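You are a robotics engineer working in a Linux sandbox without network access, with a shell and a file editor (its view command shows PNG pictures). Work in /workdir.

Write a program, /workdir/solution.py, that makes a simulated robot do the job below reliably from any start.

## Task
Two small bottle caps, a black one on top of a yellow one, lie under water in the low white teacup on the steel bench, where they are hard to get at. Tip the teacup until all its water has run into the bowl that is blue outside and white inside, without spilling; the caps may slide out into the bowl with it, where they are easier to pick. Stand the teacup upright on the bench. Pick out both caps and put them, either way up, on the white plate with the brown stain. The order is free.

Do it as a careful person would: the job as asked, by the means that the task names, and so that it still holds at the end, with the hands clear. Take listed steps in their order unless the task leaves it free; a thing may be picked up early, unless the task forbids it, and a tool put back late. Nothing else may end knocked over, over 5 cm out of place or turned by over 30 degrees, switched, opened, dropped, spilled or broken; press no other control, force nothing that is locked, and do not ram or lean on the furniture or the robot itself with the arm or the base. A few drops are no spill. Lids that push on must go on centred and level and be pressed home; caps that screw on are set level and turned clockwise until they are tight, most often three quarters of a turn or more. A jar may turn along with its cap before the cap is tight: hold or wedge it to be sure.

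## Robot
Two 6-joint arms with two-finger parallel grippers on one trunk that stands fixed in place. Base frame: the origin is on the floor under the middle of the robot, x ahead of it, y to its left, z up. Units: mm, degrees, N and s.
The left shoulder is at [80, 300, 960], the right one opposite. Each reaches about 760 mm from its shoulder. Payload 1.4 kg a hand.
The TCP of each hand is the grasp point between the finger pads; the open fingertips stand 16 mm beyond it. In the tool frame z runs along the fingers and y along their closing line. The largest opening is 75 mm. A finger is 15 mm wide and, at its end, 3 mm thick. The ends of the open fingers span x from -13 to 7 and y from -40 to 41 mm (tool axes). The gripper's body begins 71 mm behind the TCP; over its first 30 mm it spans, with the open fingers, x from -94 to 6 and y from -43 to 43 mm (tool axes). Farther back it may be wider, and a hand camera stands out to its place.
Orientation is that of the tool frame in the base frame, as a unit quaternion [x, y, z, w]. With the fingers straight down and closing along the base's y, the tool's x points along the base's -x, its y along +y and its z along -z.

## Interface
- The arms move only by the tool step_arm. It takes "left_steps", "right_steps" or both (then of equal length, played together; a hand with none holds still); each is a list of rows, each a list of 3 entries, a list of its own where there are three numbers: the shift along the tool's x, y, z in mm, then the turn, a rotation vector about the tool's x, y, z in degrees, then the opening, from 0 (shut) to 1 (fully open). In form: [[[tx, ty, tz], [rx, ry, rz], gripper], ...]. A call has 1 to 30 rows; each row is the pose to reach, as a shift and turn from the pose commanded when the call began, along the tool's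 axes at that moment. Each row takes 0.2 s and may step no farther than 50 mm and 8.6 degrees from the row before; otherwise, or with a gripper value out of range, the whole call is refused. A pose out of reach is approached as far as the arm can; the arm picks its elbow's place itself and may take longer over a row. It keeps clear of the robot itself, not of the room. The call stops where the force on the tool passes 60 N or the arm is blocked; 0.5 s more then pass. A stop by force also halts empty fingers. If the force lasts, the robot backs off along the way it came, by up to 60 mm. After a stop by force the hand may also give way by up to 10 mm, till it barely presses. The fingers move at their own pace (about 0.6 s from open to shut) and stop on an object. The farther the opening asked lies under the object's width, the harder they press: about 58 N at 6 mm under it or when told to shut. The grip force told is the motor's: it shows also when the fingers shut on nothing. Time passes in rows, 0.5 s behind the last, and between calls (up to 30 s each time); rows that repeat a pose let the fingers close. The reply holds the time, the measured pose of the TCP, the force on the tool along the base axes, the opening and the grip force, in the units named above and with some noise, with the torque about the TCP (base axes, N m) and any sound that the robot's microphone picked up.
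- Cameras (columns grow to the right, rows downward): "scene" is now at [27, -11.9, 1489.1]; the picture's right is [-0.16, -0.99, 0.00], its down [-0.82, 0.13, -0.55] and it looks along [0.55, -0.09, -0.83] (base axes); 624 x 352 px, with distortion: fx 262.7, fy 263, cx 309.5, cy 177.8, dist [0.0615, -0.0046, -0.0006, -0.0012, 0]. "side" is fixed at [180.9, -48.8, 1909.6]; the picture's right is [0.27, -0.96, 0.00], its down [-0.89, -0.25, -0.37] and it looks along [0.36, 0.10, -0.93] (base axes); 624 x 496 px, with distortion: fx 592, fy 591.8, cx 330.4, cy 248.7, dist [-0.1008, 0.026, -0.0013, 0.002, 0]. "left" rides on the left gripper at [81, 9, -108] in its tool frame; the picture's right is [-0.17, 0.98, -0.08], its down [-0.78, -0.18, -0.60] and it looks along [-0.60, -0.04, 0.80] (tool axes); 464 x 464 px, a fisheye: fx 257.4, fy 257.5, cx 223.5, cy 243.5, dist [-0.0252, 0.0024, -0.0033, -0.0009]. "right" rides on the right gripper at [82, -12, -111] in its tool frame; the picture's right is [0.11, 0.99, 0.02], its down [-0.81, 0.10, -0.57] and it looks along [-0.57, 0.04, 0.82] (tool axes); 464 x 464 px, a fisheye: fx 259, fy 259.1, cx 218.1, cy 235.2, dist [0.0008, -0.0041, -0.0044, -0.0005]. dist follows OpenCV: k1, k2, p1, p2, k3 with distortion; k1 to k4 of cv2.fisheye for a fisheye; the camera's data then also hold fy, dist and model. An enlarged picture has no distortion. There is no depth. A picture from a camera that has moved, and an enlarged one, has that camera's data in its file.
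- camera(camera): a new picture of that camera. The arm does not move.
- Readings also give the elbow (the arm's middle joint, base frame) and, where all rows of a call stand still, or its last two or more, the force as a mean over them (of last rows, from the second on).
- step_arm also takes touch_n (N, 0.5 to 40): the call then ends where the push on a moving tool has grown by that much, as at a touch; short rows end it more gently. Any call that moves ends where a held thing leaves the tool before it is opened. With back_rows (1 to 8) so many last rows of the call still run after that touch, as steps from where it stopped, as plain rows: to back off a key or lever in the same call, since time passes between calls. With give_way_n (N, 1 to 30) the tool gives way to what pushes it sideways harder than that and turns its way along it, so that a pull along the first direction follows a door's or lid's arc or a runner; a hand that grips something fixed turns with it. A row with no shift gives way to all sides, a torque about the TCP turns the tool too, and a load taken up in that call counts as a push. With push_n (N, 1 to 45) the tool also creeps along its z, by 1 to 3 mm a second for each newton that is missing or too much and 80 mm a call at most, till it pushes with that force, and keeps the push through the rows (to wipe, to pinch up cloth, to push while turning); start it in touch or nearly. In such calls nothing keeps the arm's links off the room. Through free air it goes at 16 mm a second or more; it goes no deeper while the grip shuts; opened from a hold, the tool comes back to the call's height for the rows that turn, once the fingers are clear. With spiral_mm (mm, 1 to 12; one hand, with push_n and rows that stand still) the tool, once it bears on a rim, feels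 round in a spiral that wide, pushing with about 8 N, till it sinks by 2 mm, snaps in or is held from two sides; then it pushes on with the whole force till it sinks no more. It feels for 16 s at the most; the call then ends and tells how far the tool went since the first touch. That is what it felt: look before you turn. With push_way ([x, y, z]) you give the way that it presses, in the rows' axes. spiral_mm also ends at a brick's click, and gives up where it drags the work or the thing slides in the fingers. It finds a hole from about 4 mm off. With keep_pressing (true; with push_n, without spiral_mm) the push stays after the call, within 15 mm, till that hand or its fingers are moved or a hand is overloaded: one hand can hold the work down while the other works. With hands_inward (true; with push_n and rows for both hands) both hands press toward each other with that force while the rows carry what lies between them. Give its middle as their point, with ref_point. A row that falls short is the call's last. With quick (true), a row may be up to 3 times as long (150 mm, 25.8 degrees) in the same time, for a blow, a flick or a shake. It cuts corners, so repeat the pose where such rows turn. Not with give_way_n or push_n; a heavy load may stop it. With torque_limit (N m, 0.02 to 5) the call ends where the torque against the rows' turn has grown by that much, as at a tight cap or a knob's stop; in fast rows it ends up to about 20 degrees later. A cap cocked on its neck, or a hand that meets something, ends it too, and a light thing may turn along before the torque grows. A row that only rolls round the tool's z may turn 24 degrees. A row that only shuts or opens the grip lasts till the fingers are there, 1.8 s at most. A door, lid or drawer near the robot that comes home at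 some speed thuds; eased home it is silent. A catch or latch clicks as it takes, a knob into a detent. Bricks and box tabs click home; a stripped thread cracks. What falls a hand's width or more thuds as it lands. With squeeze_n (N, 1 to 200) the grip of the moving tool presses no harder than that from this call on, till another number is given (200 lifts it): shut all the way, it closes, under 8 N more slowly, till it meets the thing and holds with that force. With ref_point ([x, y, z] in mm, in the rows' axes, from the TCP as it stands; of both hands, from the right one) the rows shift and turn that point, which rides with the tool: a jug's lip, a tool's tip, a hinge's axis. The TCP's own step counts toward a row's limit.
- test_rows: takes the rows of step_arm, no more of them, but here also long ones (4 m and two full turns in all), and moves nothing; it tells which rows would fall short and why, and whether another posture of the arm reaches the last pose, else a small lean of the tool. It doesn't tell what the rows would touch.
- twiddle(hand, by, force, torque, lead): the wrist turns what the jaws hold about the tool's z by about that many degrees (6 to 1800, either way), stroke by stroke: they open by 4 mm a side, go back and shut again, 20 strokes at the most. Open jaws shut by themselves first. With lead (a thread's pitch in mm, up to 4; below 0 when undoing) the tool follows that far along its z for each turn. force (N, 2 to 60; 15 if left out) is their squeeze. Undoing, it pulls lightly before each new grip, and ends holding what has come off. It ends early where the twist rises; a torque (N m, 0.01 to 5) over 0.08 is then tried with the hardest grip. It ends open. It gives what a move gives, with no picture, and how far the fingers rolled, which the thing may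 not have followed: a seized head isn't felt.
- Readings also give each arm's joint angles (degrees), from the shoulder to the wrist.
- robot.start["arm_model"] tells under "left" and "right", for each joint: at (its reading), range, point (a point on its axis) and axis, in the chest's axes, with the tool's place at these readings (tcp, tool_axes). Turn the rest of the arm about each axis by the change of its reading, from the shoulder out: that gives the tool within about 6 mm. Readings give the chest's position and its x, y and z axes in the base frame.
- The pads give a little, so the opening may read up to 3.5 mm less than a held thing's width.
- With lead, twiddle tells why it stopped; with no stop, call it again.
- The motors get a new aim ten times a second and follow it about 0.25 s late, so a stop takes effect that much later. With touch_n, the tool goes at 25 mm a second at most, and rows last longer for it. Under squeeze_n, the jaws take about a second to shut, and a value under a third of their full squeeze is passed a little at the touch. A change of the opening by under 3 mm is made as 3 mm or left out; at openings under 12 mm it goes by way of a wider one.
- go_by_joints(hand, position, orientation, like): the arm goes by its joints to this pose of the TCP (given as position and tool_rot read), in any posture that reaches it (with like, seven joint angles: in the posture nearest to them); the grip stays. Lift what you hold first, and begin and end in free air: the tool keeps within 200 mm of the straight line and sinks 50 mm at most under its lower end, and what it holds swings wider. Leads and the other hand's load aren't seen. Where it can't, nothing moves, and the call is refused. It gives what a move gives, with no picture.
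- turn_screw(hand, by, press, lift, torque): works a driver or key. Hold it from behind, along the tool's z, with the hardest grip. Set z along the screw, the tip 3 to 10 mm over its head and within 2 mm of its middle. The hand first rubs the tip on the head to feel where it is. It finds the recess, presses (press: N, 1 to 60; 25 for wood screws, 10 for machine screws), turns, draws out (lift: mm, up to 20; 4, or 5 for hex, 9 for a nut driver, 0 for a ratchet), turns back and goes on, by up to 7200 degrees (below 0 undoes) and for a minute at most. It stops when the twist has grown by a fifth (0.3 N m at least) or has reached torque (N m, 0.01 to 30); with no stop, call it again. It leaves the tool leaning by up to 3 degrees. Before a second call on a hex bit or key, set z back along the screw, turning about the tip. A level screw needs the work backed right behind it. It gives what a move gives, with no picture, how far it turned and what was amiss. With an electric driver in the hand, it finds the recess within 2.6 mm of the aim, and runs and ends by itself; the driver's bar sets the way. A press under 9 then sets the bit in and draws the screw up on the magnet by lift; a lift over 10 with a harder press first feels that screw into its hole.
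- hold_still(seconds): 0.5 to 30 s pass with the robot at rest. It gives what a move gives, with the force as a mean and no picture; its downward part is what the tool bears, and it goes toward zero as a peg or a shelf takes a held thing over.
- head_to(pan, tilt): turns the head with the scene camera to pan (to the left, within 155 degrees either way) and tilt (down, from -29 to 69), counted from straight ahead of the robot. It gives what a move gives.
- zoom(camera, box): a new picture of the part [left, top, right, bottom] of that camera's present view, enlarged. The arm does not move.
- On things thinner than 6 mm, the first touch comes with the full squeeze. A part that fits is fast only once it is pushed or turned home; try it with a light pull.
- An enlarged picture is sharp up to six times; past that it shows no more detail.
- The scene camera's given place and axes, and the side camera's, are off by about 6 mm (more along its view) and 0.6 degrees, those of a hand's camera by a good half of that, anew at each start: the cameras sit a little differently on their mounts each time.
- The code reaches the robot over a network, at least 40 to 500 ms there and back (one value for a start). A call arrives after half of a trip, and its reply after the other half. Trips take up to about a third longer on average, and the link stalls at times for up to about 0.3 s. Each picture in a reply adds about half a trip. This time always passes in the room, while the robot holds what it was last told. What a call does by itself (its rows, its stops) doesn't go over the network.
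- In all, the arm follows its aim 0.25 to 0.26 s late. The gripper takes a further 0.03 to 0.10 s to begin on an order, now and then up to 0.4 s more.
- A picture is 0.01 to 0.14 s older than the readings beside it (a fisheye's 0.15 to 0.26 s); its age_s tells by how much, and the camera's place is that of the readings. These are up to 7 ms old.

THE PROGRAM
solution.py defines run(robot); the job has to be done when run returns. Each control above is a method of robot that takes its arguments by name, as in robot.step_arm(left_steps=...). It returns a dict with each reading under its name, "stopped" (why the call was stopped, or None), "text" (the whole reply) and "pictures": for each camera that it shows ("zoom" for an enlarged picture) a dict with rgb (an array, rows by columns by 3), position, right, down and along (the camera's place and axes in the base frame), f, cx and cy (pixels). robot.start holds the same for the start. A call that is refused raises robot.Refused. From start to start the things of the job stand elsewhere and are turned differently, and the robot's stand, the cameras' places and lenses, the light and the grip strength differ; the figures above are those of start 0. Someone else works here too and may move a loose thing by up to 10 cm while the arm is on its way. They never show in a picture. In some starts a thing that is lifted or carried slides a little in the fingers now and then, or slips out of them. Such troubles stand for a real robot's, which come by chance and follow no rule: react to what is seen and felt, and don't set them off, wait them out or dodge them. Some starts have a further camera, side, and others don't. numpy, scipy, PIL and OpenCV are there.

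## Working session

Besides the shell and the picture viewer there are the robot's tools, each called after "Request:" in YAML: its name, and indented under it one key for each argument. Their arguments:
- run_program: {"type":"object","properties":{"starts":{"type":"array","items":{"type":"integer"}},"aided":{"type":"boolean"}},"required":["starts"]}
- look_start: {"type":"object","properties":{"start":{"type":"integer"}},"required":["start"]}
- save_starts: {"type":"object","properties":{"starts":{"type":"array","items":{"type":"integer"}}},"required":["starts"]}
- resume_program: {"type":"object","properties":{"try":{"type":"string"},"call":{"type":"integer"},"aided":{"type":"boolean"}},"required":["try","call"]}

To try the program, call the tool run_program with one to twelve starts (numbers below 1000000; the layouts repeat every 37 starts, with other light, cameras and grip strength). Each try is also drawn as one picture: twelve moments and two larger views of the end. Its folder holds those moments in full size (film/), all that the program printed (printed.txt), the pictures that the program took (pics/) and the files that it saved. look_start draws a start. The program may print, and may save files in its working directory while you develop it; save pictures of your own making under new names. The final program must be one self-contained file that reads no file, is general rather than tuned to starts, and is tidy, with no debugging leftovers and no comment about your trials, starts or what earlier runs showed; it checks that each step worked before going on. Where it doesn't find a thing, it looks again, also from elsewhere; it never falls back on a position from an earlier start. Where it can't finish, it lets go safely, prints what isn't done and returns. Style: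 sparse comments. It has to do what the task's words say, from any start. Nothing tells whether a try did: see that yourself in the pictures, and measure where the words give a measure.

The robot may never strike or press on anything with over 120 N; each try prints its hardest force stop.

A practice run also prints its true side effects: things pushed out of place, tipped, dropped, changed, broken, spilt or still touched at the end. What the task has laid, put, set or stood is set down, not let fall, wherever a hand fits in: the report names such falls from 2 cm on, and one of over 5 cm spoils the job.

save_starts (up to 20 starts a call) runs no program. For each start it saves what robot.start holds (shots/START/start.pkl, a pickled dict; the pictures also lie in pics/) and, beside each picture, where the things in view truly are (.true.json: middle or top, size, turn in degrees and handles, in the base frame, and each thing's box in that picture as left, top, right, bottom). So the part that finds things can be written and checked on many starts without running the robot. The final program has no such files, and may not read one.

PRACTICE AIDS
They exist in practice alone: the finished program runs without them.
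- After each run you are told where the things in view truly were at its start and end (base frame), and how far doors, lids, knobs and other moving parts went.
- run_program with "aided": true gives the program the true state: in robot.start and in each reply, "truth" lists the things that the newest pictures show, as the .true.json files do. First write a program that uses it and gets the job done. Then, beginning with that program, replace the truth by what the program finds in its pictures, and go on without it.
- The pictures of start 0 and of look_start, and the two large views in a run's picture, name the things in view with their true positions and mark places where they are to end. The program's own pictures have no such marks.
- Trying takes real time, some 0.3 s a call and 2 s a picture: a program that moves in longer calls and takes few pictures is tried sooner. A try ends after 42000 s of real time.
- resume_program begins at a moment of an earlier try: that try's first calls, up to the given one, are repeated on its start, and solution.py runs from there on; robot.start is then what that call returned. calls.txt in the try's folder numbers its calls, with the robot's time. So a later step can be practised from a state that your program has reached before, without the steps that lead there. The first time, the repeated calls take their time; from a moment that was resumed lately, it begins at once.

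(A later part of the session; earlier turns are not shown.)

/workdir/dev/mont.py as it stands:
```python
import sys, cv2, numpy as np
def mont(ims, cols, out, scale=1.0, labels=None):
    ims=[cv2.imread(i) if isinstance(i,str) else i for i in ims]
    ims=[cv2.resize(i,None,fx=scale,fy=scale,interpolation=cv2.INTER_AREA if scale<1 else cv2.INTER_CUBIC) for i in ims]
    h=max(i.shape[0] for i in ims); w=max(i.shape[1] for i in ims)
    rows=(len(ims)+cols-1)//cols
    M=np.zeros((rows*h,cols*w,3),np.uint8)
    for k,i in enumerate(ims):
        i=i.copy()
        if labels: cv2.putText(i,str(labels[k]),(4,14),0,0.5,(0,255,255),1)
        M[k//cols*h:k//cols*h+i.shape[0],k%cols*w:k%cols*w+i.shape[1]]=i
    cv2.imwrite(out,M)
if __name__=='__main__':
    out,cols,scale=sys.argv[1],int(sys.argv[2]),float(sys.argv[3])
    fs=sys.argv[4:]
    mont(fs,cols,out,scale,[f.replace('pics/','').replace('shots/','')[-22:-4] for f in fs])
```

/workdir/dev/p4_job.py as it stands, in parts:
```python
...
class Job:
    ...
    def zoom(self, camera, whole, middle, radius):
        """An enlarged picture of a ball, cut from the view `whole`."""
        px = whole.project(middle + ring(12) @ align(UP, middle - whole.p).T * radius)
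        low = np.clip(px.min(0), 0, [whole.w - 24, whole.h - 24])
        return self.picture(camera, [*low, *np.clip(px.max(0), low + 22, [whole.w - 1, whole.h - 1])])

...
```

```bash
cd /workdir; R=runs/041_start40421; ls $R/pics | grep -v json | head -40 | tr '\n' ' '; echo; ls $R/film | tr '\n' ' '; echo; head -62 $R/calls.txt | tr '\n' ';'; python3 dev/mont.py /tmp/m.png 5 0.75 $(ls $R/pics/*.png | grep -v 'scene\|000_' | head -20)
```

```text
000_left.png 000_right.png 000_scene.png 000_side.png 005_scene.png 006_zoom.png 007_zoom.png 008_zoom.png 009_zoom.png 012_right.png 014_right.png 015_zoom.png 032_scene.png 033_zoom.png 034_zoom.png 035_zoom.png 036_zoom.png 039_right.png 040_zoom.png 048_right.png 060_right.png 062_scene.png 063_zoom.png 064_zoom.png 075_scene.png 076_zoom.png 077_zoom.png 078_zoom.png 079_zoom.png 082_right.png 083_zoom.png 085_right.png 093_right.png 106_scene.png 107_zoom.png 108_zoom.png 109_zoom.png 110_zoom.png 112_right.png 113_zoom.png 
00_0s.png 01_20s.png 02_38s.png 03_56s.png 04_82s.png 05_103s.png 06_125s.png 07_144s.png 08_172s.png 09_196s.png 10_234s.png 11_256s.png 
1 4.3 s step_arm;2 8.7 s step_arm;3 10.1 s head_to;4 10.5 s camera;5 11.0 s zoom;6 12.7 s zoom;7 13.4 s zoom;8 14.2 s zoom;9 20.3 s step_arm;10 20.7 s camera;11 24.8 s step_arm;12 25.2 s camera;13 25.8 s zoom;14 28.3 s step_arm;15 31.4 s step_arm;16 33.4 s step_arm;17 36.3 s step_arm;18 38.2 s step_arm;19 40.4 s step_arm;20 42.6 s step_arm;21 44.7 s step_arm;22 47.6 s step_arm;23 53.9 s step_arm;24 55.3 s head_to;25 55.6 s camera;26 56.2 s zoom;27 57.0 s zoom;28 57.7 s zoom;29 58.5 s zoom;30 64.8 s step_arm;31 65.2 s camera;32 65.8 s zoom;33 68.6 s step_arm;34 71.5 s step_arm;35 73.5 s step_arm;36 76.4 s step_arm;37 81.7 s step_arm;38 82.1 s camera;39 85.6 s step_arm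;40 89.1 s step_arm;41 92.7 s step_arm;42 96.2 s step_arm;43 99.9 s step_arm;44 103.2 s step_arm;45 108.9 s step_arm;46 109.3 s camera;47 111.0 s head_to;48 111.4 s camera;49 111.9 s zoom;50 112.6 s zoom;51 117.8 s step_arm;52 120.3 s step_arm;53 123.0 s step_arm;54 125.1 s step_arm;55 128.0 s step_arm;56 134.3 s step_arm;57 135.6 s head_to;58 136.0 s camera;59 136.5 s zoom;60 137.3 s zoom;61 138.0 s zoom;62 138.8 s zoom;
```

View /tmp/m.png

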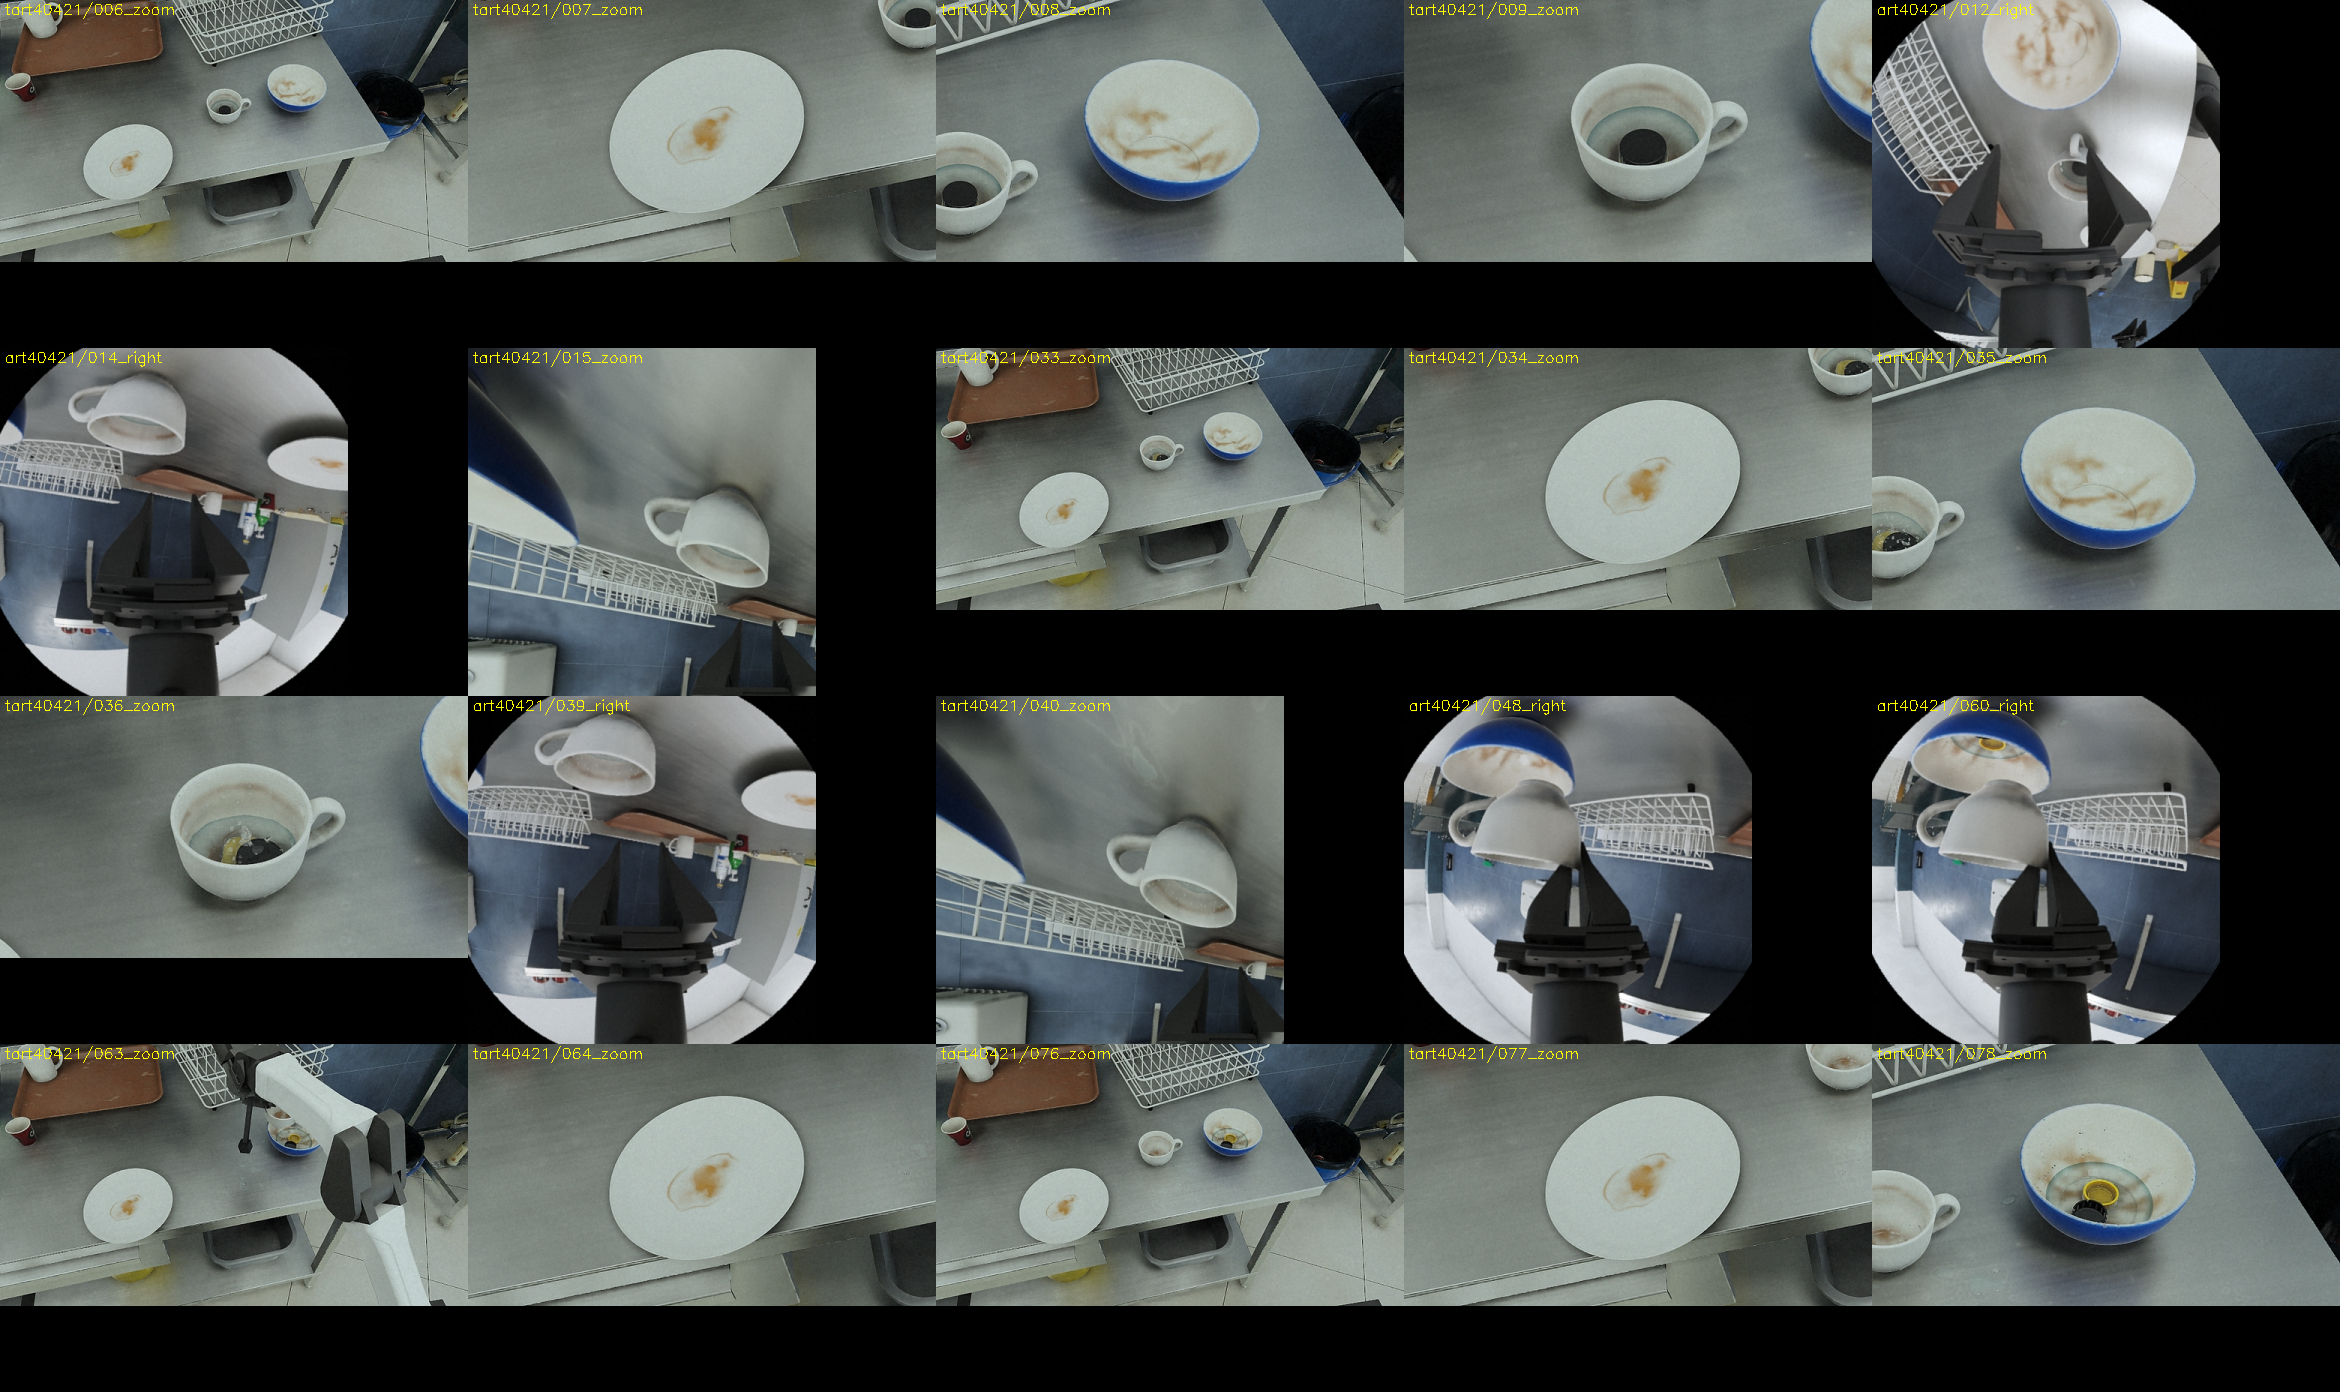

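```bash
cd /workdir && cp solution.py dev/final_041.py && cat > solution.py <<'E'
import numpy as np
def run(robot):
    s = robot.start
    print({k: s[k] for k in ('time_s', 'right_position', 'right_finger_gap', 'right_grip_force', 'right_ft_force', 'stopped')})
    print([l[:200] for l in s['text'].split('\n') if not l.startswith(('left_', 'right_', 'time_s', 'chest', 'head pan'))])
    r = robot.camera(camera='right')
    print([(t['name'], t['centre'], t.get('tilt')) for t in r.get('truth', []) if 'teacup' in t['name']])
E
```

```text
(no output)
```

Request:
resume_program:
  try: "041_start40421"
  call: 16
  aided: true

```text
start 40421: the program ran to its end; ended at 34 s after 1 calls; force stops 0; side effects: used teacup is still touched; picture: runs/042_start40421/film.png
truly, at the start (base frame, mm): used teacup middle [568.0, -84.0, 874.0], turned -85.0 degrees; used bowl middle [595.0, -259.0, 877.0], turned 85.0 degrees; steel bench top top [744.0, 364.0, 843.0], turned -85.0 degrees; drink bottle cap middle [567.0, -72.0, 869.0], turned -85.0 degrees; used plate middle [463.0, 163.0, 853.0], turned 68.0 degrees; steel bench drawer middle [575.0, 350.0, 702.0], slid to 0.0 (shut 0.0, open 605.0); used paper cup middle [719.0, 447.0, 873.0], turned -72.0 degrees; used fork middle [455.0, 702.0, 854.0], turned -85.0 degrees; used teaspoon middle [579.0, 686.0, 850.0], turned -45.0 degrees
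truly, at the end (base frame, mm): used teacup middle [562.0, -82.0, 875.0], turned -94.0 degrees; used bowl middle [595.0, -259.0, 877.0], turned 85.0 degrees; steel bench top top [744.0, 364.0, 843.0], turned -85.0 degrees; drink bottle cap middle [560.0, -74.0, 870.0], turned -102.0 degrees; used plate middle [463.0, 163.0, 853.0], turned 68.0 degrees; used fork middle [455.0, 702.0, 854.0], turned -85.0 degrees; dish brush middle [390.0, 897.0, 863.0], turned -85.0 degrees; steel bench drawer middle [575.0, 350.0, 702.0], slid to 0.0 (shut 0.0, open 605.0); used teaspoon middle [579.0, 686.0, 850.0], turned -45.0 degrees; dish rack middle [954.0, -197.0, 906.0], turned -74.0 degrees
truly, parts that move: steel bench drawer slides from 0 (shut) to 605 (open) mm: 0 at the start, 0 to 0 on the way, 0 at the end
{'time_s': 33.4, 'right_position': [550.7, -41.6, 889.6], 'right_finger_gap': 6.8, 'right_grip_force': 57.5, 'right_ft_force': [-2.0, 0.1, 1.7], 'stopped': None}
["right joints allow a turn about the tool's z of: [120.0, -110.0]"]
[('used teacup', [562.0, -82.0, 875.0], 3)]
```

Request:
resume_program:
  try: "041_start40421"
  call: 17
  aided: true

```text
start 40421: the program ran to its end; ended at 37 s after 1 calls; force stops 0; side effects: used teacup is still touched; picture: runs/043_start40421/film.png
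truly, at the start (base frame, mm): used teacup middle [568.0, -84.0, 874.0], turned -85.0 degrees; used bowl middle [595.0, -259.0, 877.0], turned 85.0 degrees; steel bench top top [744.0, 364.0, 843.0], turned -85.0 degrees; drink bottle cap middle [567.0, -72.0, 869.0], turned -85.0 degrees; used plate middle [463.0, 163.0, 853.0], turned 68.0 degrees; steel bench drawer middle [575.0, 350.0, 702.0], slid to 0.0 (shut 0.0, open 605.0); used paper cup middle [719.0, 447.0, 873.0], turned -72.0 degrees; used fork middle [455.0, 702.0, 854.0], turned -85.0 degrees; used teaspoon middle [579.0, 686.0, 850.0], turned -45.0 degrees
truly, at the end (base frame, mm): used teacup middle [569.0, -81.0, 882.0], turned -86.0 degrees; used bowl middle [595.0, -259.0, 877.0], turned 85.0 degrees; steel bench top top [744.0, 364.0, 843.0], turned -85.0 degrees; used plate middle [463.0, 163.0, 853.0], turned 68.0 degrees; used fork middle [455.0, 702.0, 854.0], turned -85.0 degrees; dish brush middle [390.0, 897.0, 863.0], turned -85.0 degrees; used teaspoon middle [579.0, 686.0, 850.0], turned -45.0 degrees; steel bench drawer middle [575.0, 350.0, 702.0], slid to 0.0 (shut 0.0, open 605.0); dish rack middle [954.0, -197.0, 906.0], turned -74.0 degrees
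truly, parts that move: steel bench drawer slides from 0 (shut) to 605 (open) mm: 0 at the start, 0 to 0 on the way, 0 at the end
{'time_s': 36.3, 'right_position': [548.0, -41.9, 900.6], 'right_finger_gap': 5.0, 'right_grip_force': 57.9, 'right_ft_force': [0.1, -0.1, -5.2], 'stopped': None}
["right joints allow a turn about the tool's z of: [120.0, -110.0]"]
[('used teacup', [569.0, -81.0, 882.0], 10)]
```

Request:
resume_program:
  try: "041_start40421"
  call: 18
  aided: true

```text
start 40421: the program ran to its end; ended at 39 s after 1 calls; force stops 0; side effects: used teacup is still touched; picture: runs/044_start40421/film.png
truly, at the start (base frame, mm): used teacup middle [568.0, -84.0, 874.0], turned -85.0 degrees; used bowl middle [595.0, -259.0, 877.0], turned 85.0 degrees; steel bench top top [744.0, 364.0, 843.0], turned -85.0 degrees; drink bottle cap middle [567.0, -72.0, 869.0], turned -85.0 degrees; used plate middle [463.0, 163.0, 853.0], turned 68.0 degrees; steel bench drawer middle [575.0, 350.0, 702.0], slid to 0.0 (shut 0.0, open 605.0); used paper cup middle [719.0, 447.0, 873.0], turned -72.0 degrees; used fork middle [455.0, 702.0, 854.0], turned -85.0 degrees; used teaspoon middle [579.0, 686.0, 850.0], turned -45.0 degrees
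truly, at the end (base frame, mm): used teacup middle [569.0, -81.0, 891.0], turned -86.0 degrees; used bowl middle [595.0, -259.0, 877.0], turned 85.0 degrees; steel bench top top [744.0, 364.0, 843.0], turned -85.0 degrees; used plate middle [463.0, 163.0, 853.0], turned 68.0 degrees; used fork middle [455.0, 702.0, 854.0], turned -85.0 degrees; dish brush middle [390.0, 897.0, 863.0], turned -85.0 degrees; used teaspoon middle [579.0, 686.0, 850.0], turned -45.0 degrees; dish rack middle [954.0, -197.0, 906.0], turned -74.0 degrees; steel bench drawer middle [575.0, 350.0, 702.0], slid to 0.0 (shut 0.0, open 605.0)
truly, parts that move: steel bench drawer slides from 0 (shut) to 605 (open) mm: 0 at the start, 0 to 0 on the way, 0 at the end
{'time_s': 38.2, 'right_position': [548.5, -41.7, 909.7], 'right_finger_gap': 5.0, 'right_grip_force': 57.9, 'right_ft_force': [3.6, 2.0, -3.4], 'stopped': None}
["right joints allow a turn about the tool's z of: [120.0, -110.0]"]
[('used teacup', [569.0, -81.0, 891.0], 10)]
```

Request:
resume_program:
  try: "041_start40421"
  call: 20
  aided: true

```text
start 40421: the program ran to its end; ended at 43 s after 1 calls; force stops 0; side effects: used teacup is still touched; picture: runs/045_start40421/film.png
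truly, at the start (base frame, mm): used teacup middle [568.0, -84.0, 874.0], turned -85.0 degrees; used bowl middle [595.0, -259.0, 877.0], turned 85.0 degrees; steel bench top top [744.0, 364.0, 843.0], turned -85.0 degrees; drink bottle cap middle [567.0, -72.0, 869.0], turned -85.0 degrees; used plate middle [463.0, 163.0, 853.0], turned 68.0 degrees; steel bench drawer middle [575.0, 350.0, 702.0], slid to 0.0 (shut 0.0, open 605.0); used paper cup middle [719.0, 447.0, 873.0], turned -72.0 degrees; used fork middle [455.0, 702.0, 854.0], turned -85.0 degrees; used teaspoon middle [579.0, 686.0, 850.0], turned -45.0 degrees
truly, at the end (base frame, mm): used teacup middle [573.0, -80.0, 877.0], turned -86.0 degrees; used bowl middle [595.0, -259.0, 877.0], turned 85.0 degrees; steel bench top top [744.0, 364.0, 843.0], turned -85.0 degrees; used plate middle [463.0, 163.0, 853.0], turned 68.0 degrees; used fork middle [455.0, 702.0, 854.0], turned -85.0 degrees; dish brush middle [390.0, 897.0, 863.0], turned -85.0 degrees; steel bench drawer middle [575.0, 350.0, 702.0], slid to 0.0 (shut 0.0, open 605.0); used teaspoon middle [579.0, 686.0, 850.0], turned -45.0 degrees; dish rack middle [954.0, -197.0, 906.0], turned -74.0 degrees
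truly, parts that move: steel bench drawer slides from 0 (shut) to 605 (open) mm: 0 at the start, 0 to 0 on the way, 0 at the end
{'time_s': 42.6, 'right_position': [550.7, -40.7, 893.5], 'right_finger_gap': 5.0, 'right_grip_force': 57.9, 'right_ft_force': [-1.4, -0.9, 1.4], 'stopped': None}
["right joints allow a turn about the tool's z of: [120.0, -110.0]"]
[('used teacup', [573.0, -80.0, 877.0], 12)]
```

```bash
cd /workdir && cp dev/final_041.py solution.py && ls -d runs/04[2-9]_* && python3 dev/mont.py /tmp/m.png 4 1.0 $(for d in runs/04[2-5]_start40421; do ls $d/pics/*_right.png | tail -1; done)
```

```text
runs/042_start40421
runs/043_start40421
runs/044_start40421
runs/045_start40421
```

View /tmp/m.png

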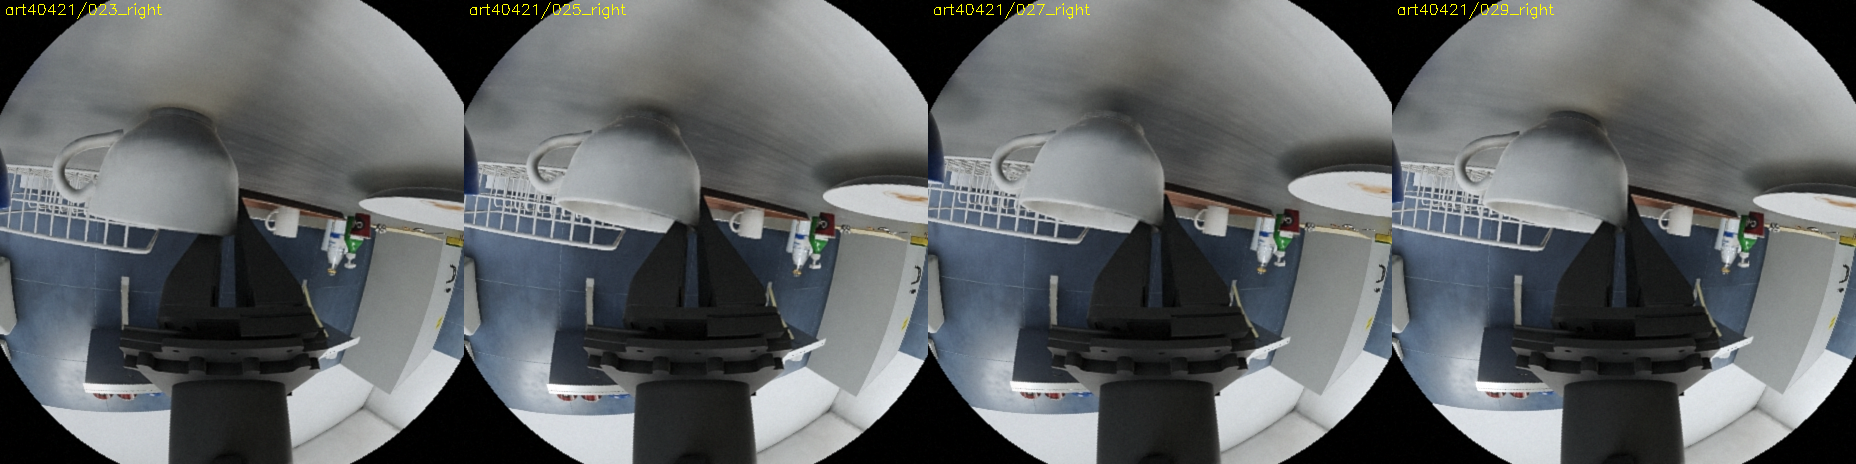

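```bash
cd /workdir && cp runs/045_start40421/solution.py dev/probe.py && cp dev/probe.py solution.py
```

```text
(no output)
```

Request:
resume_program:
  try: "041_start40421"
  call: 21
  aided: true

```text
start 40421: the program ran to its end; ended at 45 s after 1 calls; force stops 0; side effects: the hand isn't clear of used teacup; picture: runs/046_start40421/film.png
truly, at the start (base frame, mm): used teacup middle [568.0, -84.0, 874.0], turned -85.0 degrees; used bowl middle [595.0, -259.0, 877.0], turned 85.0 degrees; steel bench top top [744.0, 364.0, 843.0], turned -85.0 degrees; drink bottle cap middle [567.0, -72.0, 869.0], turned -85.0 degrees; used plate middle [463.0, 163.0, 853.0], turned 68.0 degrees; steel bench drawer middle [575.0, 350.0, 702.0], slid to 0.0 (shut 0.0, open 605.0); used paper cup middle [719.0, 447.0, 873.0], turned -72.0 degrees; used fork middle [455.0, 702.0, 854.0], turned -85.0 degrees; used teaspoon middle [579.0, 686.0, 850.0], turned -45.0 degrees
truly, at the end (base frame, mm): used teacup middle [575.0, -78.0, 874.0], turned -82.0 degrees; used bowl middle [595.0, -259.0, 877.0], turned 85.0 degrees; steel bench top top [744.0, 364.0, 843.0], turned -85.0 degrees; used plate middle [463.0, 163.0, 853.0], turned 68.0 degrees; used fork middle [455.0, 702.0, 854.0], turned -85.0 degrees; dish brush middle [390.0, 897.0, 863.0], turned -85.0 degrees; steel bench drawer middle [575.0, 350.0, 702.0], slid to 0.0 (shut 0.0, open 605.0); used teaspoon middle [579.0, 686.0, 850.0], turned -45.0 degrees; dish rack middle [954.0, -197.0, 906.0], turned -74.0 degrees
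truly, parts that move: steel bench drawer slides from 0 (shut) to 605 (open) mm: 0 at the start, 0 to 0 on the way, 0 at the end
{'time_s': 44.7, 'right_position': [550.7, -40.4, 892.2], 'right_finger_gap': 26.3, 'right_grip_force': 0.1, 'right_ft_force': [-0.5, 0.4, 1.6], 'stopped': None}
["right joints allow a turn about the tool's z of: [120.0, -110.0]"]
[('used teacup', [575.0, -78.0, 874.0], 0)]
```

Request:
resume_program:
  try: "041_start40421"
  call: 22
  aided: true

```text
start 40421: the program ran to its end; ended at 48 s after 1 calls; force stops 0; side effects: none; picture: runs/047_start40421/film.png
truly, at the start (base frame, mm): used teacup middle [568.0, -84.0, 874.0], turned -85.0 degrees; used bowl middle [595.0, -259.0, 877.0], turned 85.0 degrees; steel bench top top [744.0, 364.0, 843.0], turned -85.0 degrees; drink bottle cap middle [567.0, -72.0, 869.0], turned -85.0 degrees; used plate middle [463.0, 163.0, 853.0], turned 68.0 degrees; steel bench drawer middle [575.0, 350.0, 702.0], slid to 0.0 (shut 0.0, open 605.0); used paper cup middle [719.0, 447.0, 873.0], turned -72.0 degrees; used fork middle [455.0, 702.0, 854.0], turned -85.0 degrees; used teaspoon middle [579.0, 686.0, 850.0], turned -45.0 degrees
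truly, at the end (base frame, mm): used teacup middle [575.0, -78.0, 874.0], turned -82.0 degrees; used bowl middle [595.0, -259.0, 877.0], turned 85.0 degrees; steel bench top top [744.0, 364.0, 843.0], turned -85.0 degrees; used plate middle [463.0, 163.0, 853.0], turned 68.0 degrees; used fork middle [455.0, 702.0, 854.0], turned -85.0 degrees; dish brush middle [390.0, 897.0, 863.0], turned -85.0 degrees; used teaspoon middle [579.0, 686.0, 850.0], turned -45.0 degrees; dish rack middle [954.0, -197.0, 906.0], turned -74.0 degrees
truly, parts that move: steel bench drawer slides from 0 (shut) to 605 (open) mm: 0 at the start, 0 to 0 on the way, 0 at the end
{'time_s': 47.6, 'right_position': [552.3, -40.2, 959.1], 'right_finger_gap': 26.3, 'right_grip_force': 0.0, 'right_ft_force': [0.3, 0.1, -2.9], 'stopped': None}
["right joints allow a turn about the tool's z of: [120.0, -110.0]"]
[('used teacup', [575.0, -78.0, 874.0], 0)]
```

```bash
cd /workdir && cp dev/final_041.py solution.py && python3 dev/mont.py /tmp/m.png 2 1.0 $(for d in runs/04[67]_start40421; do ls $d/pics/*_right.png | tail -1; done); grep -n -i 'inhand\|in_hand' -r dev/*.py dev/old1 dev/bak5 | head
```

```text
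dev/dbg.py:24:    dbg(n, tag, vessel.name, float(share), top, 'd', top - top0 if top0 is not None else '', 'tilt', np.degrees(axis[:2]) if tag != 'inhand' else np.degrees(np.cross(axis0, axis)))
dev/old1/dbg.py:25:    dbg(n, tag, vessel.name, float(share), top, 'd', top - top0 if top0 is not None else '', 'tilt', np.degrees(axis[:2]) if tag != 'inhand' else np.degrees(np.cross(axis0, axis)))
dev/old1/p4_job.py:173:        dbg_fit('inhand', view, cup, share, seen, axis, top, B[:, 2])  #DBG
```

View /tmp/m.png

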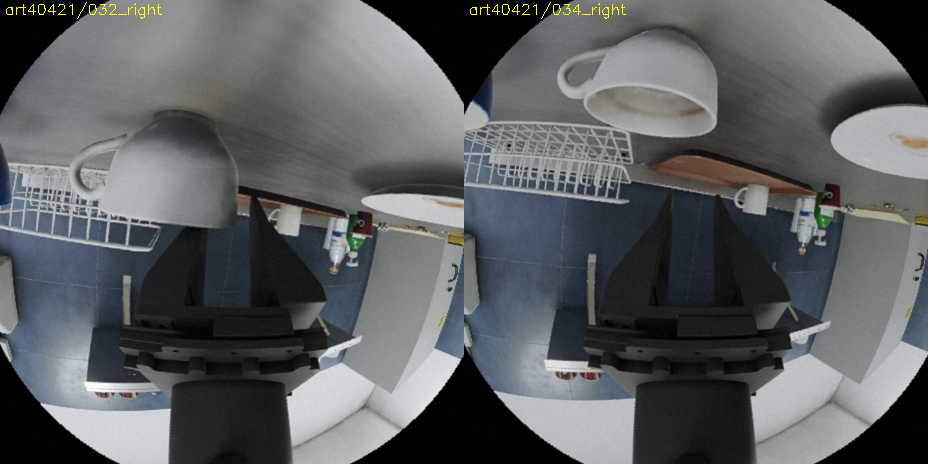

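```bash
cd /workdir && cp dev/probe.py solution.py
```

```text
(no output)
```

Request:
resume_program:
  try: "041_start40421"
  call: 40
  aided: true

```text
start 40421: the program ran to its end; ended at 90 s after 1 calls; force stops 0; side effects: used teacup tipped; used teacup is still touched; picture: runs/048_start40421/film.png
truly, at the start (base frame, mm): used teacup middle [568.0, -84.0, 874.0], turned -85.0 degrees; used bowl middle [595.0, -259.0, 877.0], turned 85.0 degrees; steel bench top top [744.0, 364.0, 843.0], turned -85.0 degrees; drink bottle cap middle [567.0, -72.0, 869.0], turned -85.0 degrees; used plate middle [463.0, 163.0, 853.0], turned 68.0 degrees; steel bench drawer middle [575.0, 350.0, 702.0], slid to 0.0 (shut 0.0, open 605.0); used paper cup middle [719.0, 447.0, 873.0], turned -72.0 degrees; used fork middle [455.0, 702.0, 854.0], turned -85.0 degrees; used teaspoon middle [579.0, 686.0, 850.0], turned -45.0 degrees
truly, at the end (base frame, mm): used teacup middle [586.0, -207.0, 962.0], turned -154.0 degrees; used bowl middle [595.0, -259.0, 877.0], turned 85.0 degrees; steel bench top top [744.0, 364.0, 843.0], turned -85.0 degrees; used plate middle [463.0, 163.0, 853.0], turned 68.0 degrees; used fork middle [455.0, 702.0, 854.0], turned -85.0 degrees; dish rack middle [954.0, -197.0, 906.0], turned -74.0 degrees; dish brush middle [390.0, 897.0, 863.0], turned -85.0 degrees; used teaspoon middle [579.0, 686.0, 850.0], turned -45.0 degrees
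truly, parts that move: steel bench drawer slides from 0 (shut) to 605 (open) mm: 0 at the start, 0 to 0 on the way, 0 at the end
{'time_s': 89.1, 'right_position': [617.8, -195.5, 1004.4], 'right_finger_gap': 5.4, 'right_grip_force': 57.9, 'right_ft_force': [12.3, 1.9, 1.7], 'stopped': None}
["right joints allow a turn about the tool's z of: [60.0, -170.0]"]
[('used teacup', [586.0, -207.0, 962.0], 40)]
```

Request:
resume_program:
  try: "041_start40421"
  call: 44
  aided: true

```text
start 40421: the program ran to its end; ended at 104 s after 1 calls; force stops 0; side effects: used teacup tipped; used teacup is still touched; something was spilt; picture: runs/049_start40421/film.png
truly, at the start (base frame, mm): used teacup middle [568.0, -84.0, 874.0], turned -85.0 degrees; used bowl middle [595.0, -259.0, 877.0], turned 85.0 degrees; steel bench top top [744.0, 364.0, 843.0], turned -85.0 degrees; drink bottle cap middle [567.0, -72.0, 869.0], turned -85.0 degrees; used plate middle [463.0, 163.0, 853.0], turned 68.0 degrees; steel bench drawer middle [575.0, 350.0, 702.0], slid to 0.0 (shut 0.0, open 605.0); used paper cup middle [719.0, 447.0, 873.0], turned -72.0 degrees; used fork middle [455.0, 702.0, 854.0], turned -85.0 degrees; used teaspoon middle [579.0, 686.0, 850.0], turned -45.0 degrees
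truly, at the end (base frame, mm): used teacup middle [588.0, -241.0, 970.0], turned 166.0 degrees; used bowl middle [595.0, -259.0, 877.0], turned 85.0 degrees; steel bench top top [744.0, 364.0, 843.0], turned -85.0 degrees; drink bottle cap middle [574.0, -249.0, 865.0], turned 169.0 degrees; used plate middle [463.0, 163.0, 853.0], turned 68.0 degrees; lid middle [604.0, -263.0, 858.0], turned 146.0 degrees; used fork middle [455.0, 702.0, 854.0], turned -85.0 degrees; dish rack middle [954.0, -197.0, 906.0], turned -74.0 degrees; dish brush middle [390.0, 897.0, 863.0], turned -85.0 degrees; used teaspoon middle [579.0, 686.0, 850.0], turned -45.0 degrees
truly, parts that move: steel bench drawer slides from 0 (shut) to 605 (open) mm: 0 at the start, 0 to 0 on the way, 0 at the end
{'time_s': 103.2, 'right_position': [626.5, -284.4, 995.3], 'right_finger_gap': 5.0, 'right_grip_force': 57.5, 'right_ft_force': [-0.2, 0.5, -0.5], 'stopped': None}
["right joints allow a turn about the tool's z of: [10.0, -220.0]"]
[('used teacup', [588.0, -241.0, 970.0], 114)]
```

```bash
cd /workdir && cp dev/final_041.py solution.py && R=runs/041_start40421; python3 dev/mont.py /tmp/m.png 3 1.0 $(for d in runs/04[89]_start40421; do ls $d/pics/*_right.png | tail -1; done) $R/pics/078_zoom.png $R/pics/082_right.png $(ls $R/pics/*_zoom.png | tail -2)
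```

```text
(no output)
```

View /tmp/m.png

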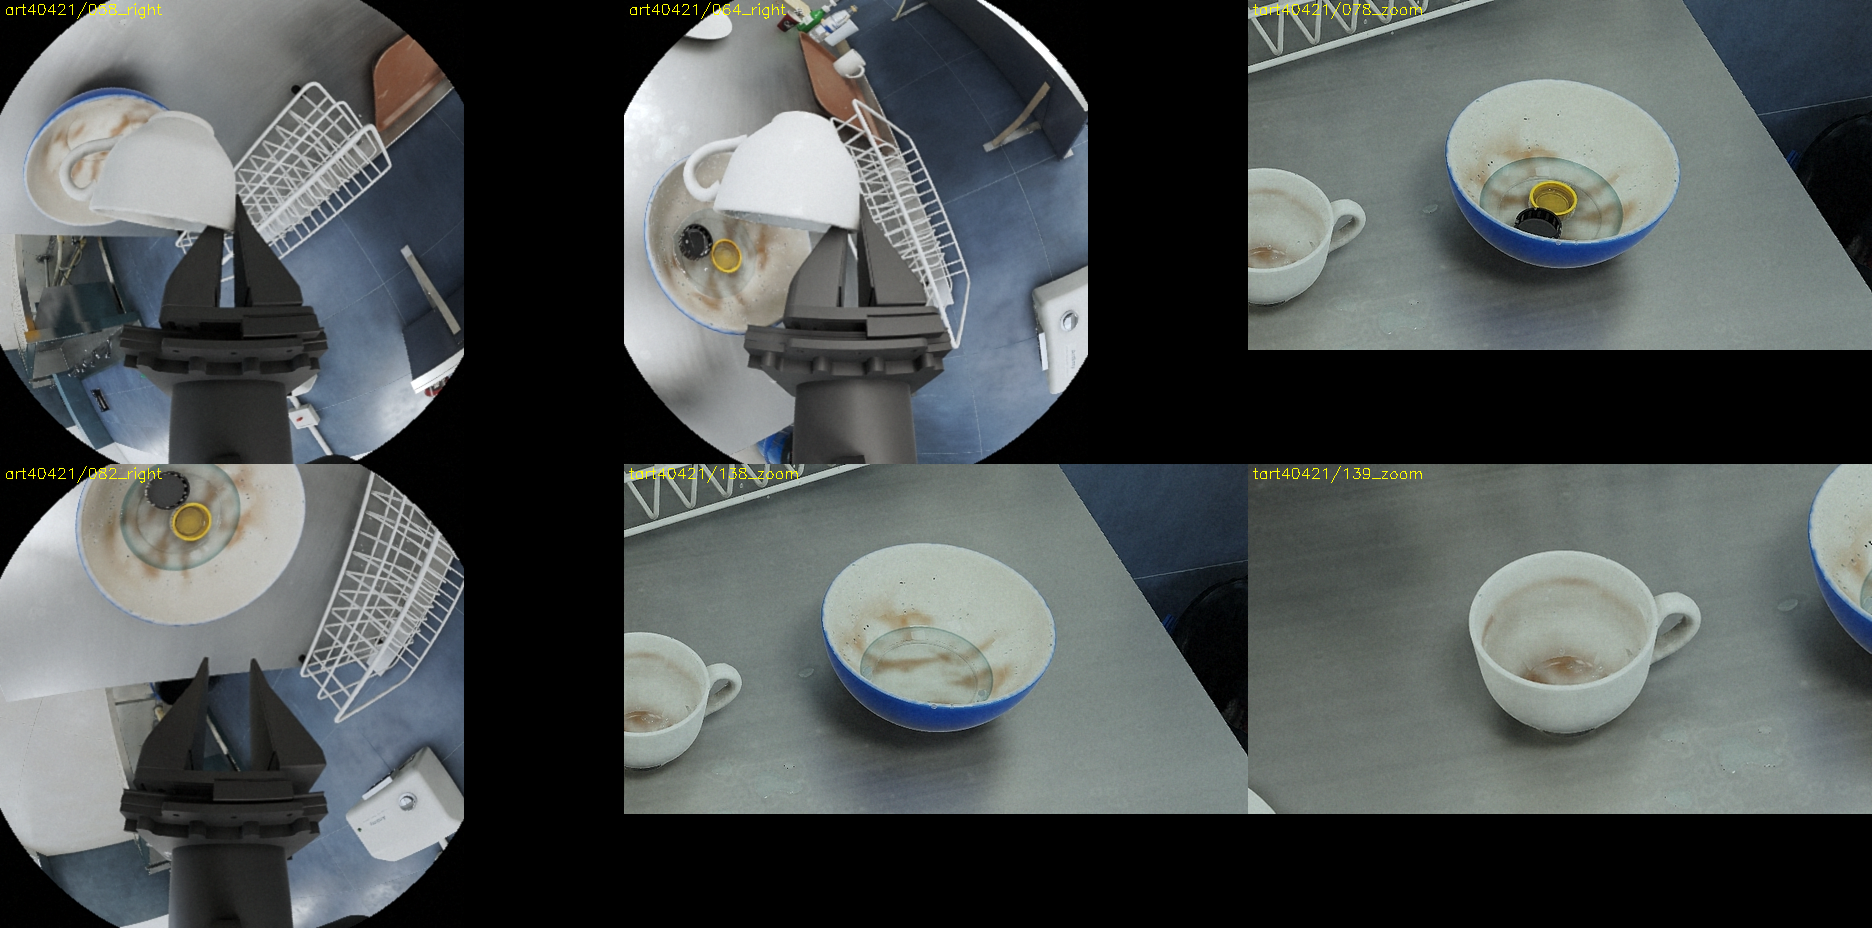

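```bash
cd /workdir; cat > solution.py <<'E'
import numpy as np
def run(robot):
    r = robot.camera(camera='right')
    print([(t['name'], t['centre'], t.get('tilt')) for t in r.get('truth', []) if 'teacup' in t['name']])
    robot.zoom(camera='scene', box=[270, 100, 420, 200])
E
```

```text
(no output)
```

Request:
resume_program:
  try: "041_start40421"
  call: 41
  aided: true

```text
start 40421: the program ran to its end; ended at 94 s after 2 calls; force stops 0; side effects: used teacup tipped; used teacup is still touched; something was spilt; picture: runs/050_start40421/film.png
truly, at the start (base frame, mm): used teacup middle [568.0, -84.0, 874.0], turned -85.0 degrees; used bowl middle [595.0, -259.0, 877.0], turned 85.0 degrees; steel bench top top [744.0, 364.0, 843.0], turned -85.0 degrees; drink bottle cap middle [567.0, -72.0, 869.0], turned -85.0 degrees; used plate middle [463.0, 163.0, 853.0], turned 68.0 degrees; steel bench drawer middle [575.0, 350.0, 702.0], slid to 0.0 (shut 0.0, open 605.0); used paper cup middle [719.0, 447.0, 873.0], turned -72.0 degrees; used fork middle [455.0, 702.0, 854.0], turned -85.0 degrees; used teaspoon middle [579.0, 686.0, 850.0], turned -45.0 degrees
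truly, at the end (base frame, mm): used teacup middle [587.0, -214.0, 955.0], turned -166.0 degrees; used bowl middle [595.0, -259.0, 877.0], turned 85.0 degrees; steel bench top top [744.0, 364.0, 843.0], turned -85.0 degrees; used plate middle [463.0, 163.0, 853.0], turned 68.0 degrees; used fork middle [455.0, 702.0, 854.0], turned -85.0 degrees; dish rack middle [954.0, -197.0, 906.0], turned -74.0 degrees; dish brush middle [390.0, 897.0, 863.0], turned -85.0 degrees; used teaspoon middle [579.0, 686.0, 850.0], turned -45.0 degrees
truly, parts that move: steel bench drawer slides from 0 (shut) to 605 (open) mm: 0 at the start, 0 to 0 on the way, 0 at the end
[('used teacup', [587.0, -214.0, 955.0], 64)]
```

Request:
resume_program:
  try: "041_start40421"
  call: 42
  aided: true

```text
start 40421: the program ran to its end; ended at 98 s after 2 calls; force stops 0; side effects: used teacup tipped; used teacup is still touched; something was spilt; picture: runs/051_start40421/film.png
truly, at the start (base frame, mm): used teacup middle [568.0, -84.0, 874.0], turned -85.0 degrees; used bowl middle [595.0, -259.0, 877.0], turned 85.0 degrees; steel bench top top [744.0, 364.0, 843.0], turned -85.0 degrees; drink bottle cap middle [567.0, -72.0, 869.0], turned -85.0 degrees; used plate middle [463.0, 163.0, 853.0], turned 68.0 degrees; steel bench drawer middle [575.0, 350.0, 702.0], slid to 0.0 (shut 0.0, open 605.0); used paper cup middle [719.0, 447.0, 873.0], turned -72.0 degrees; used fork middle [455.0, 702.0, 854.0], turned -85.0 degrees; used teaspoon middle [579.0, 686.0, 850.0], turned -45.0 degrees
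truly, at the end (base frame, mm): used teacup middle [588.0, -225.0, 962.0], turned 180.0 degrees; used bowl middle [595.0, -259.0, 877.0], turned 85.0 degrees; steel bench top top [744.0, 364.0, 843.0], turned -85.0 degrees; drink bottle cap middle [595.0, -242.0, 865.0], turned 154.0 degrees; used plate middle [463.0, 163.0, 853.0], turned 68.0 degrees; used fork middle [455.0, 702.0, 854.0], turned -85.0 degrees; dish rack middle [954.0, -197.0, 906.0], turned -74.0 degrees; dish brush middle [390.0, 897.0, 863.0], turned -85.0 degrees; used teaspoon middle [579.0, 686.0, 850.0], turned -45.0 degrees
truly, parts that move: steel bench drawer slides from 0 (shut) to 605 (open) mm: 0 at the start, 0 to 0 on the way, 0 at the end
[('used teacup', [588.0, -225.0, 962.0], 89)]
```

Request:
resume_program:
  try: "041_start40421"
  call: 43
  aided: true

```text
start 40421: the program ran to its end; ended at 101 s after 2 calls; force stops 0; side effects: used teacup tipped; used teacup is still touched; something was spilt; picture: runs/052_start40421/film.png
truly, at the start (base frame, mm): used teacup middle [568.0, -84.0, 874.0], turned -85.0 degrees; used bowl middle [595.0, -259.0, 877.0], turned 85.0 degrees; steel bench top top [744.0, 364.0, 843.0], turned -85.0 degrees; drink bottle cap middle [567.0, -72.0, 869.0], turned -85.0 degrees; used plate middle [463.0, 163.0, 853.0], turned 68.0 degrees; steel bench drawer middle [575.0, 350.0, 702.0], slid to 0.0 (shut 0.0, open 605.0); used paper cup middle [719.0, 447.0, 873.0], turned -72.0 degrees; used fork middle [455.0, 702.0, 854.0], turned -85.0 degrees; used teaspoon middle [579.0, 686.0, 850.0], turned -45.0 degrees
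truly, at the end (base frame, mm): used teacup middle [588.0, -241.0, 970.0], turned 166.0 degrees; used bowl middle [595.0, -259.0, 877.0], turned 85.0 degrees; steel bench top top [744.0, 364.0, 843.0], turned -85.0 degrees; drink bottle cap middle [579.0, -243.0, 865.0], turned 176.0 degrees; used plate middle [463.0, 163.0, 853.0], turned 68.0 degrees; lid middle [604.0, -263.0, 858.0], turned 146.0 degrees; used fork middle [455.0, 702.0, 854.0], turned -85.0 degrees; dish rack middle [954.0, -197.0, 906.0], turned -74.0 degrees; dish brush middle [390.0, 897.0, 863.0], turned -85.0 degrees; used teaspoon middle [579.0, 686.0, 850.0], turned -45.0 degrees
truly, parts that move: steel bench drawer slides from 0 (shut) to 605 (open) mm: 0 at the start, 0 to 0 on the way, 0 at the end
[('used teacup', [588.0, -241.0, 970.0], 114)]
```

```bash
cd /workdir && cp dev/final_041.py solution.py && python3 dev/mont.py /tmp/m.png 3 1.0 $(for d in runs/05[0-2]_start40421; do ls $d/pics/*_right.png | tail -1; done) $(for d in runs/05[0-2]_start40421; do ls $d/pics/*_zoom.png | tail -1; done)
```

```text
(no output)
```

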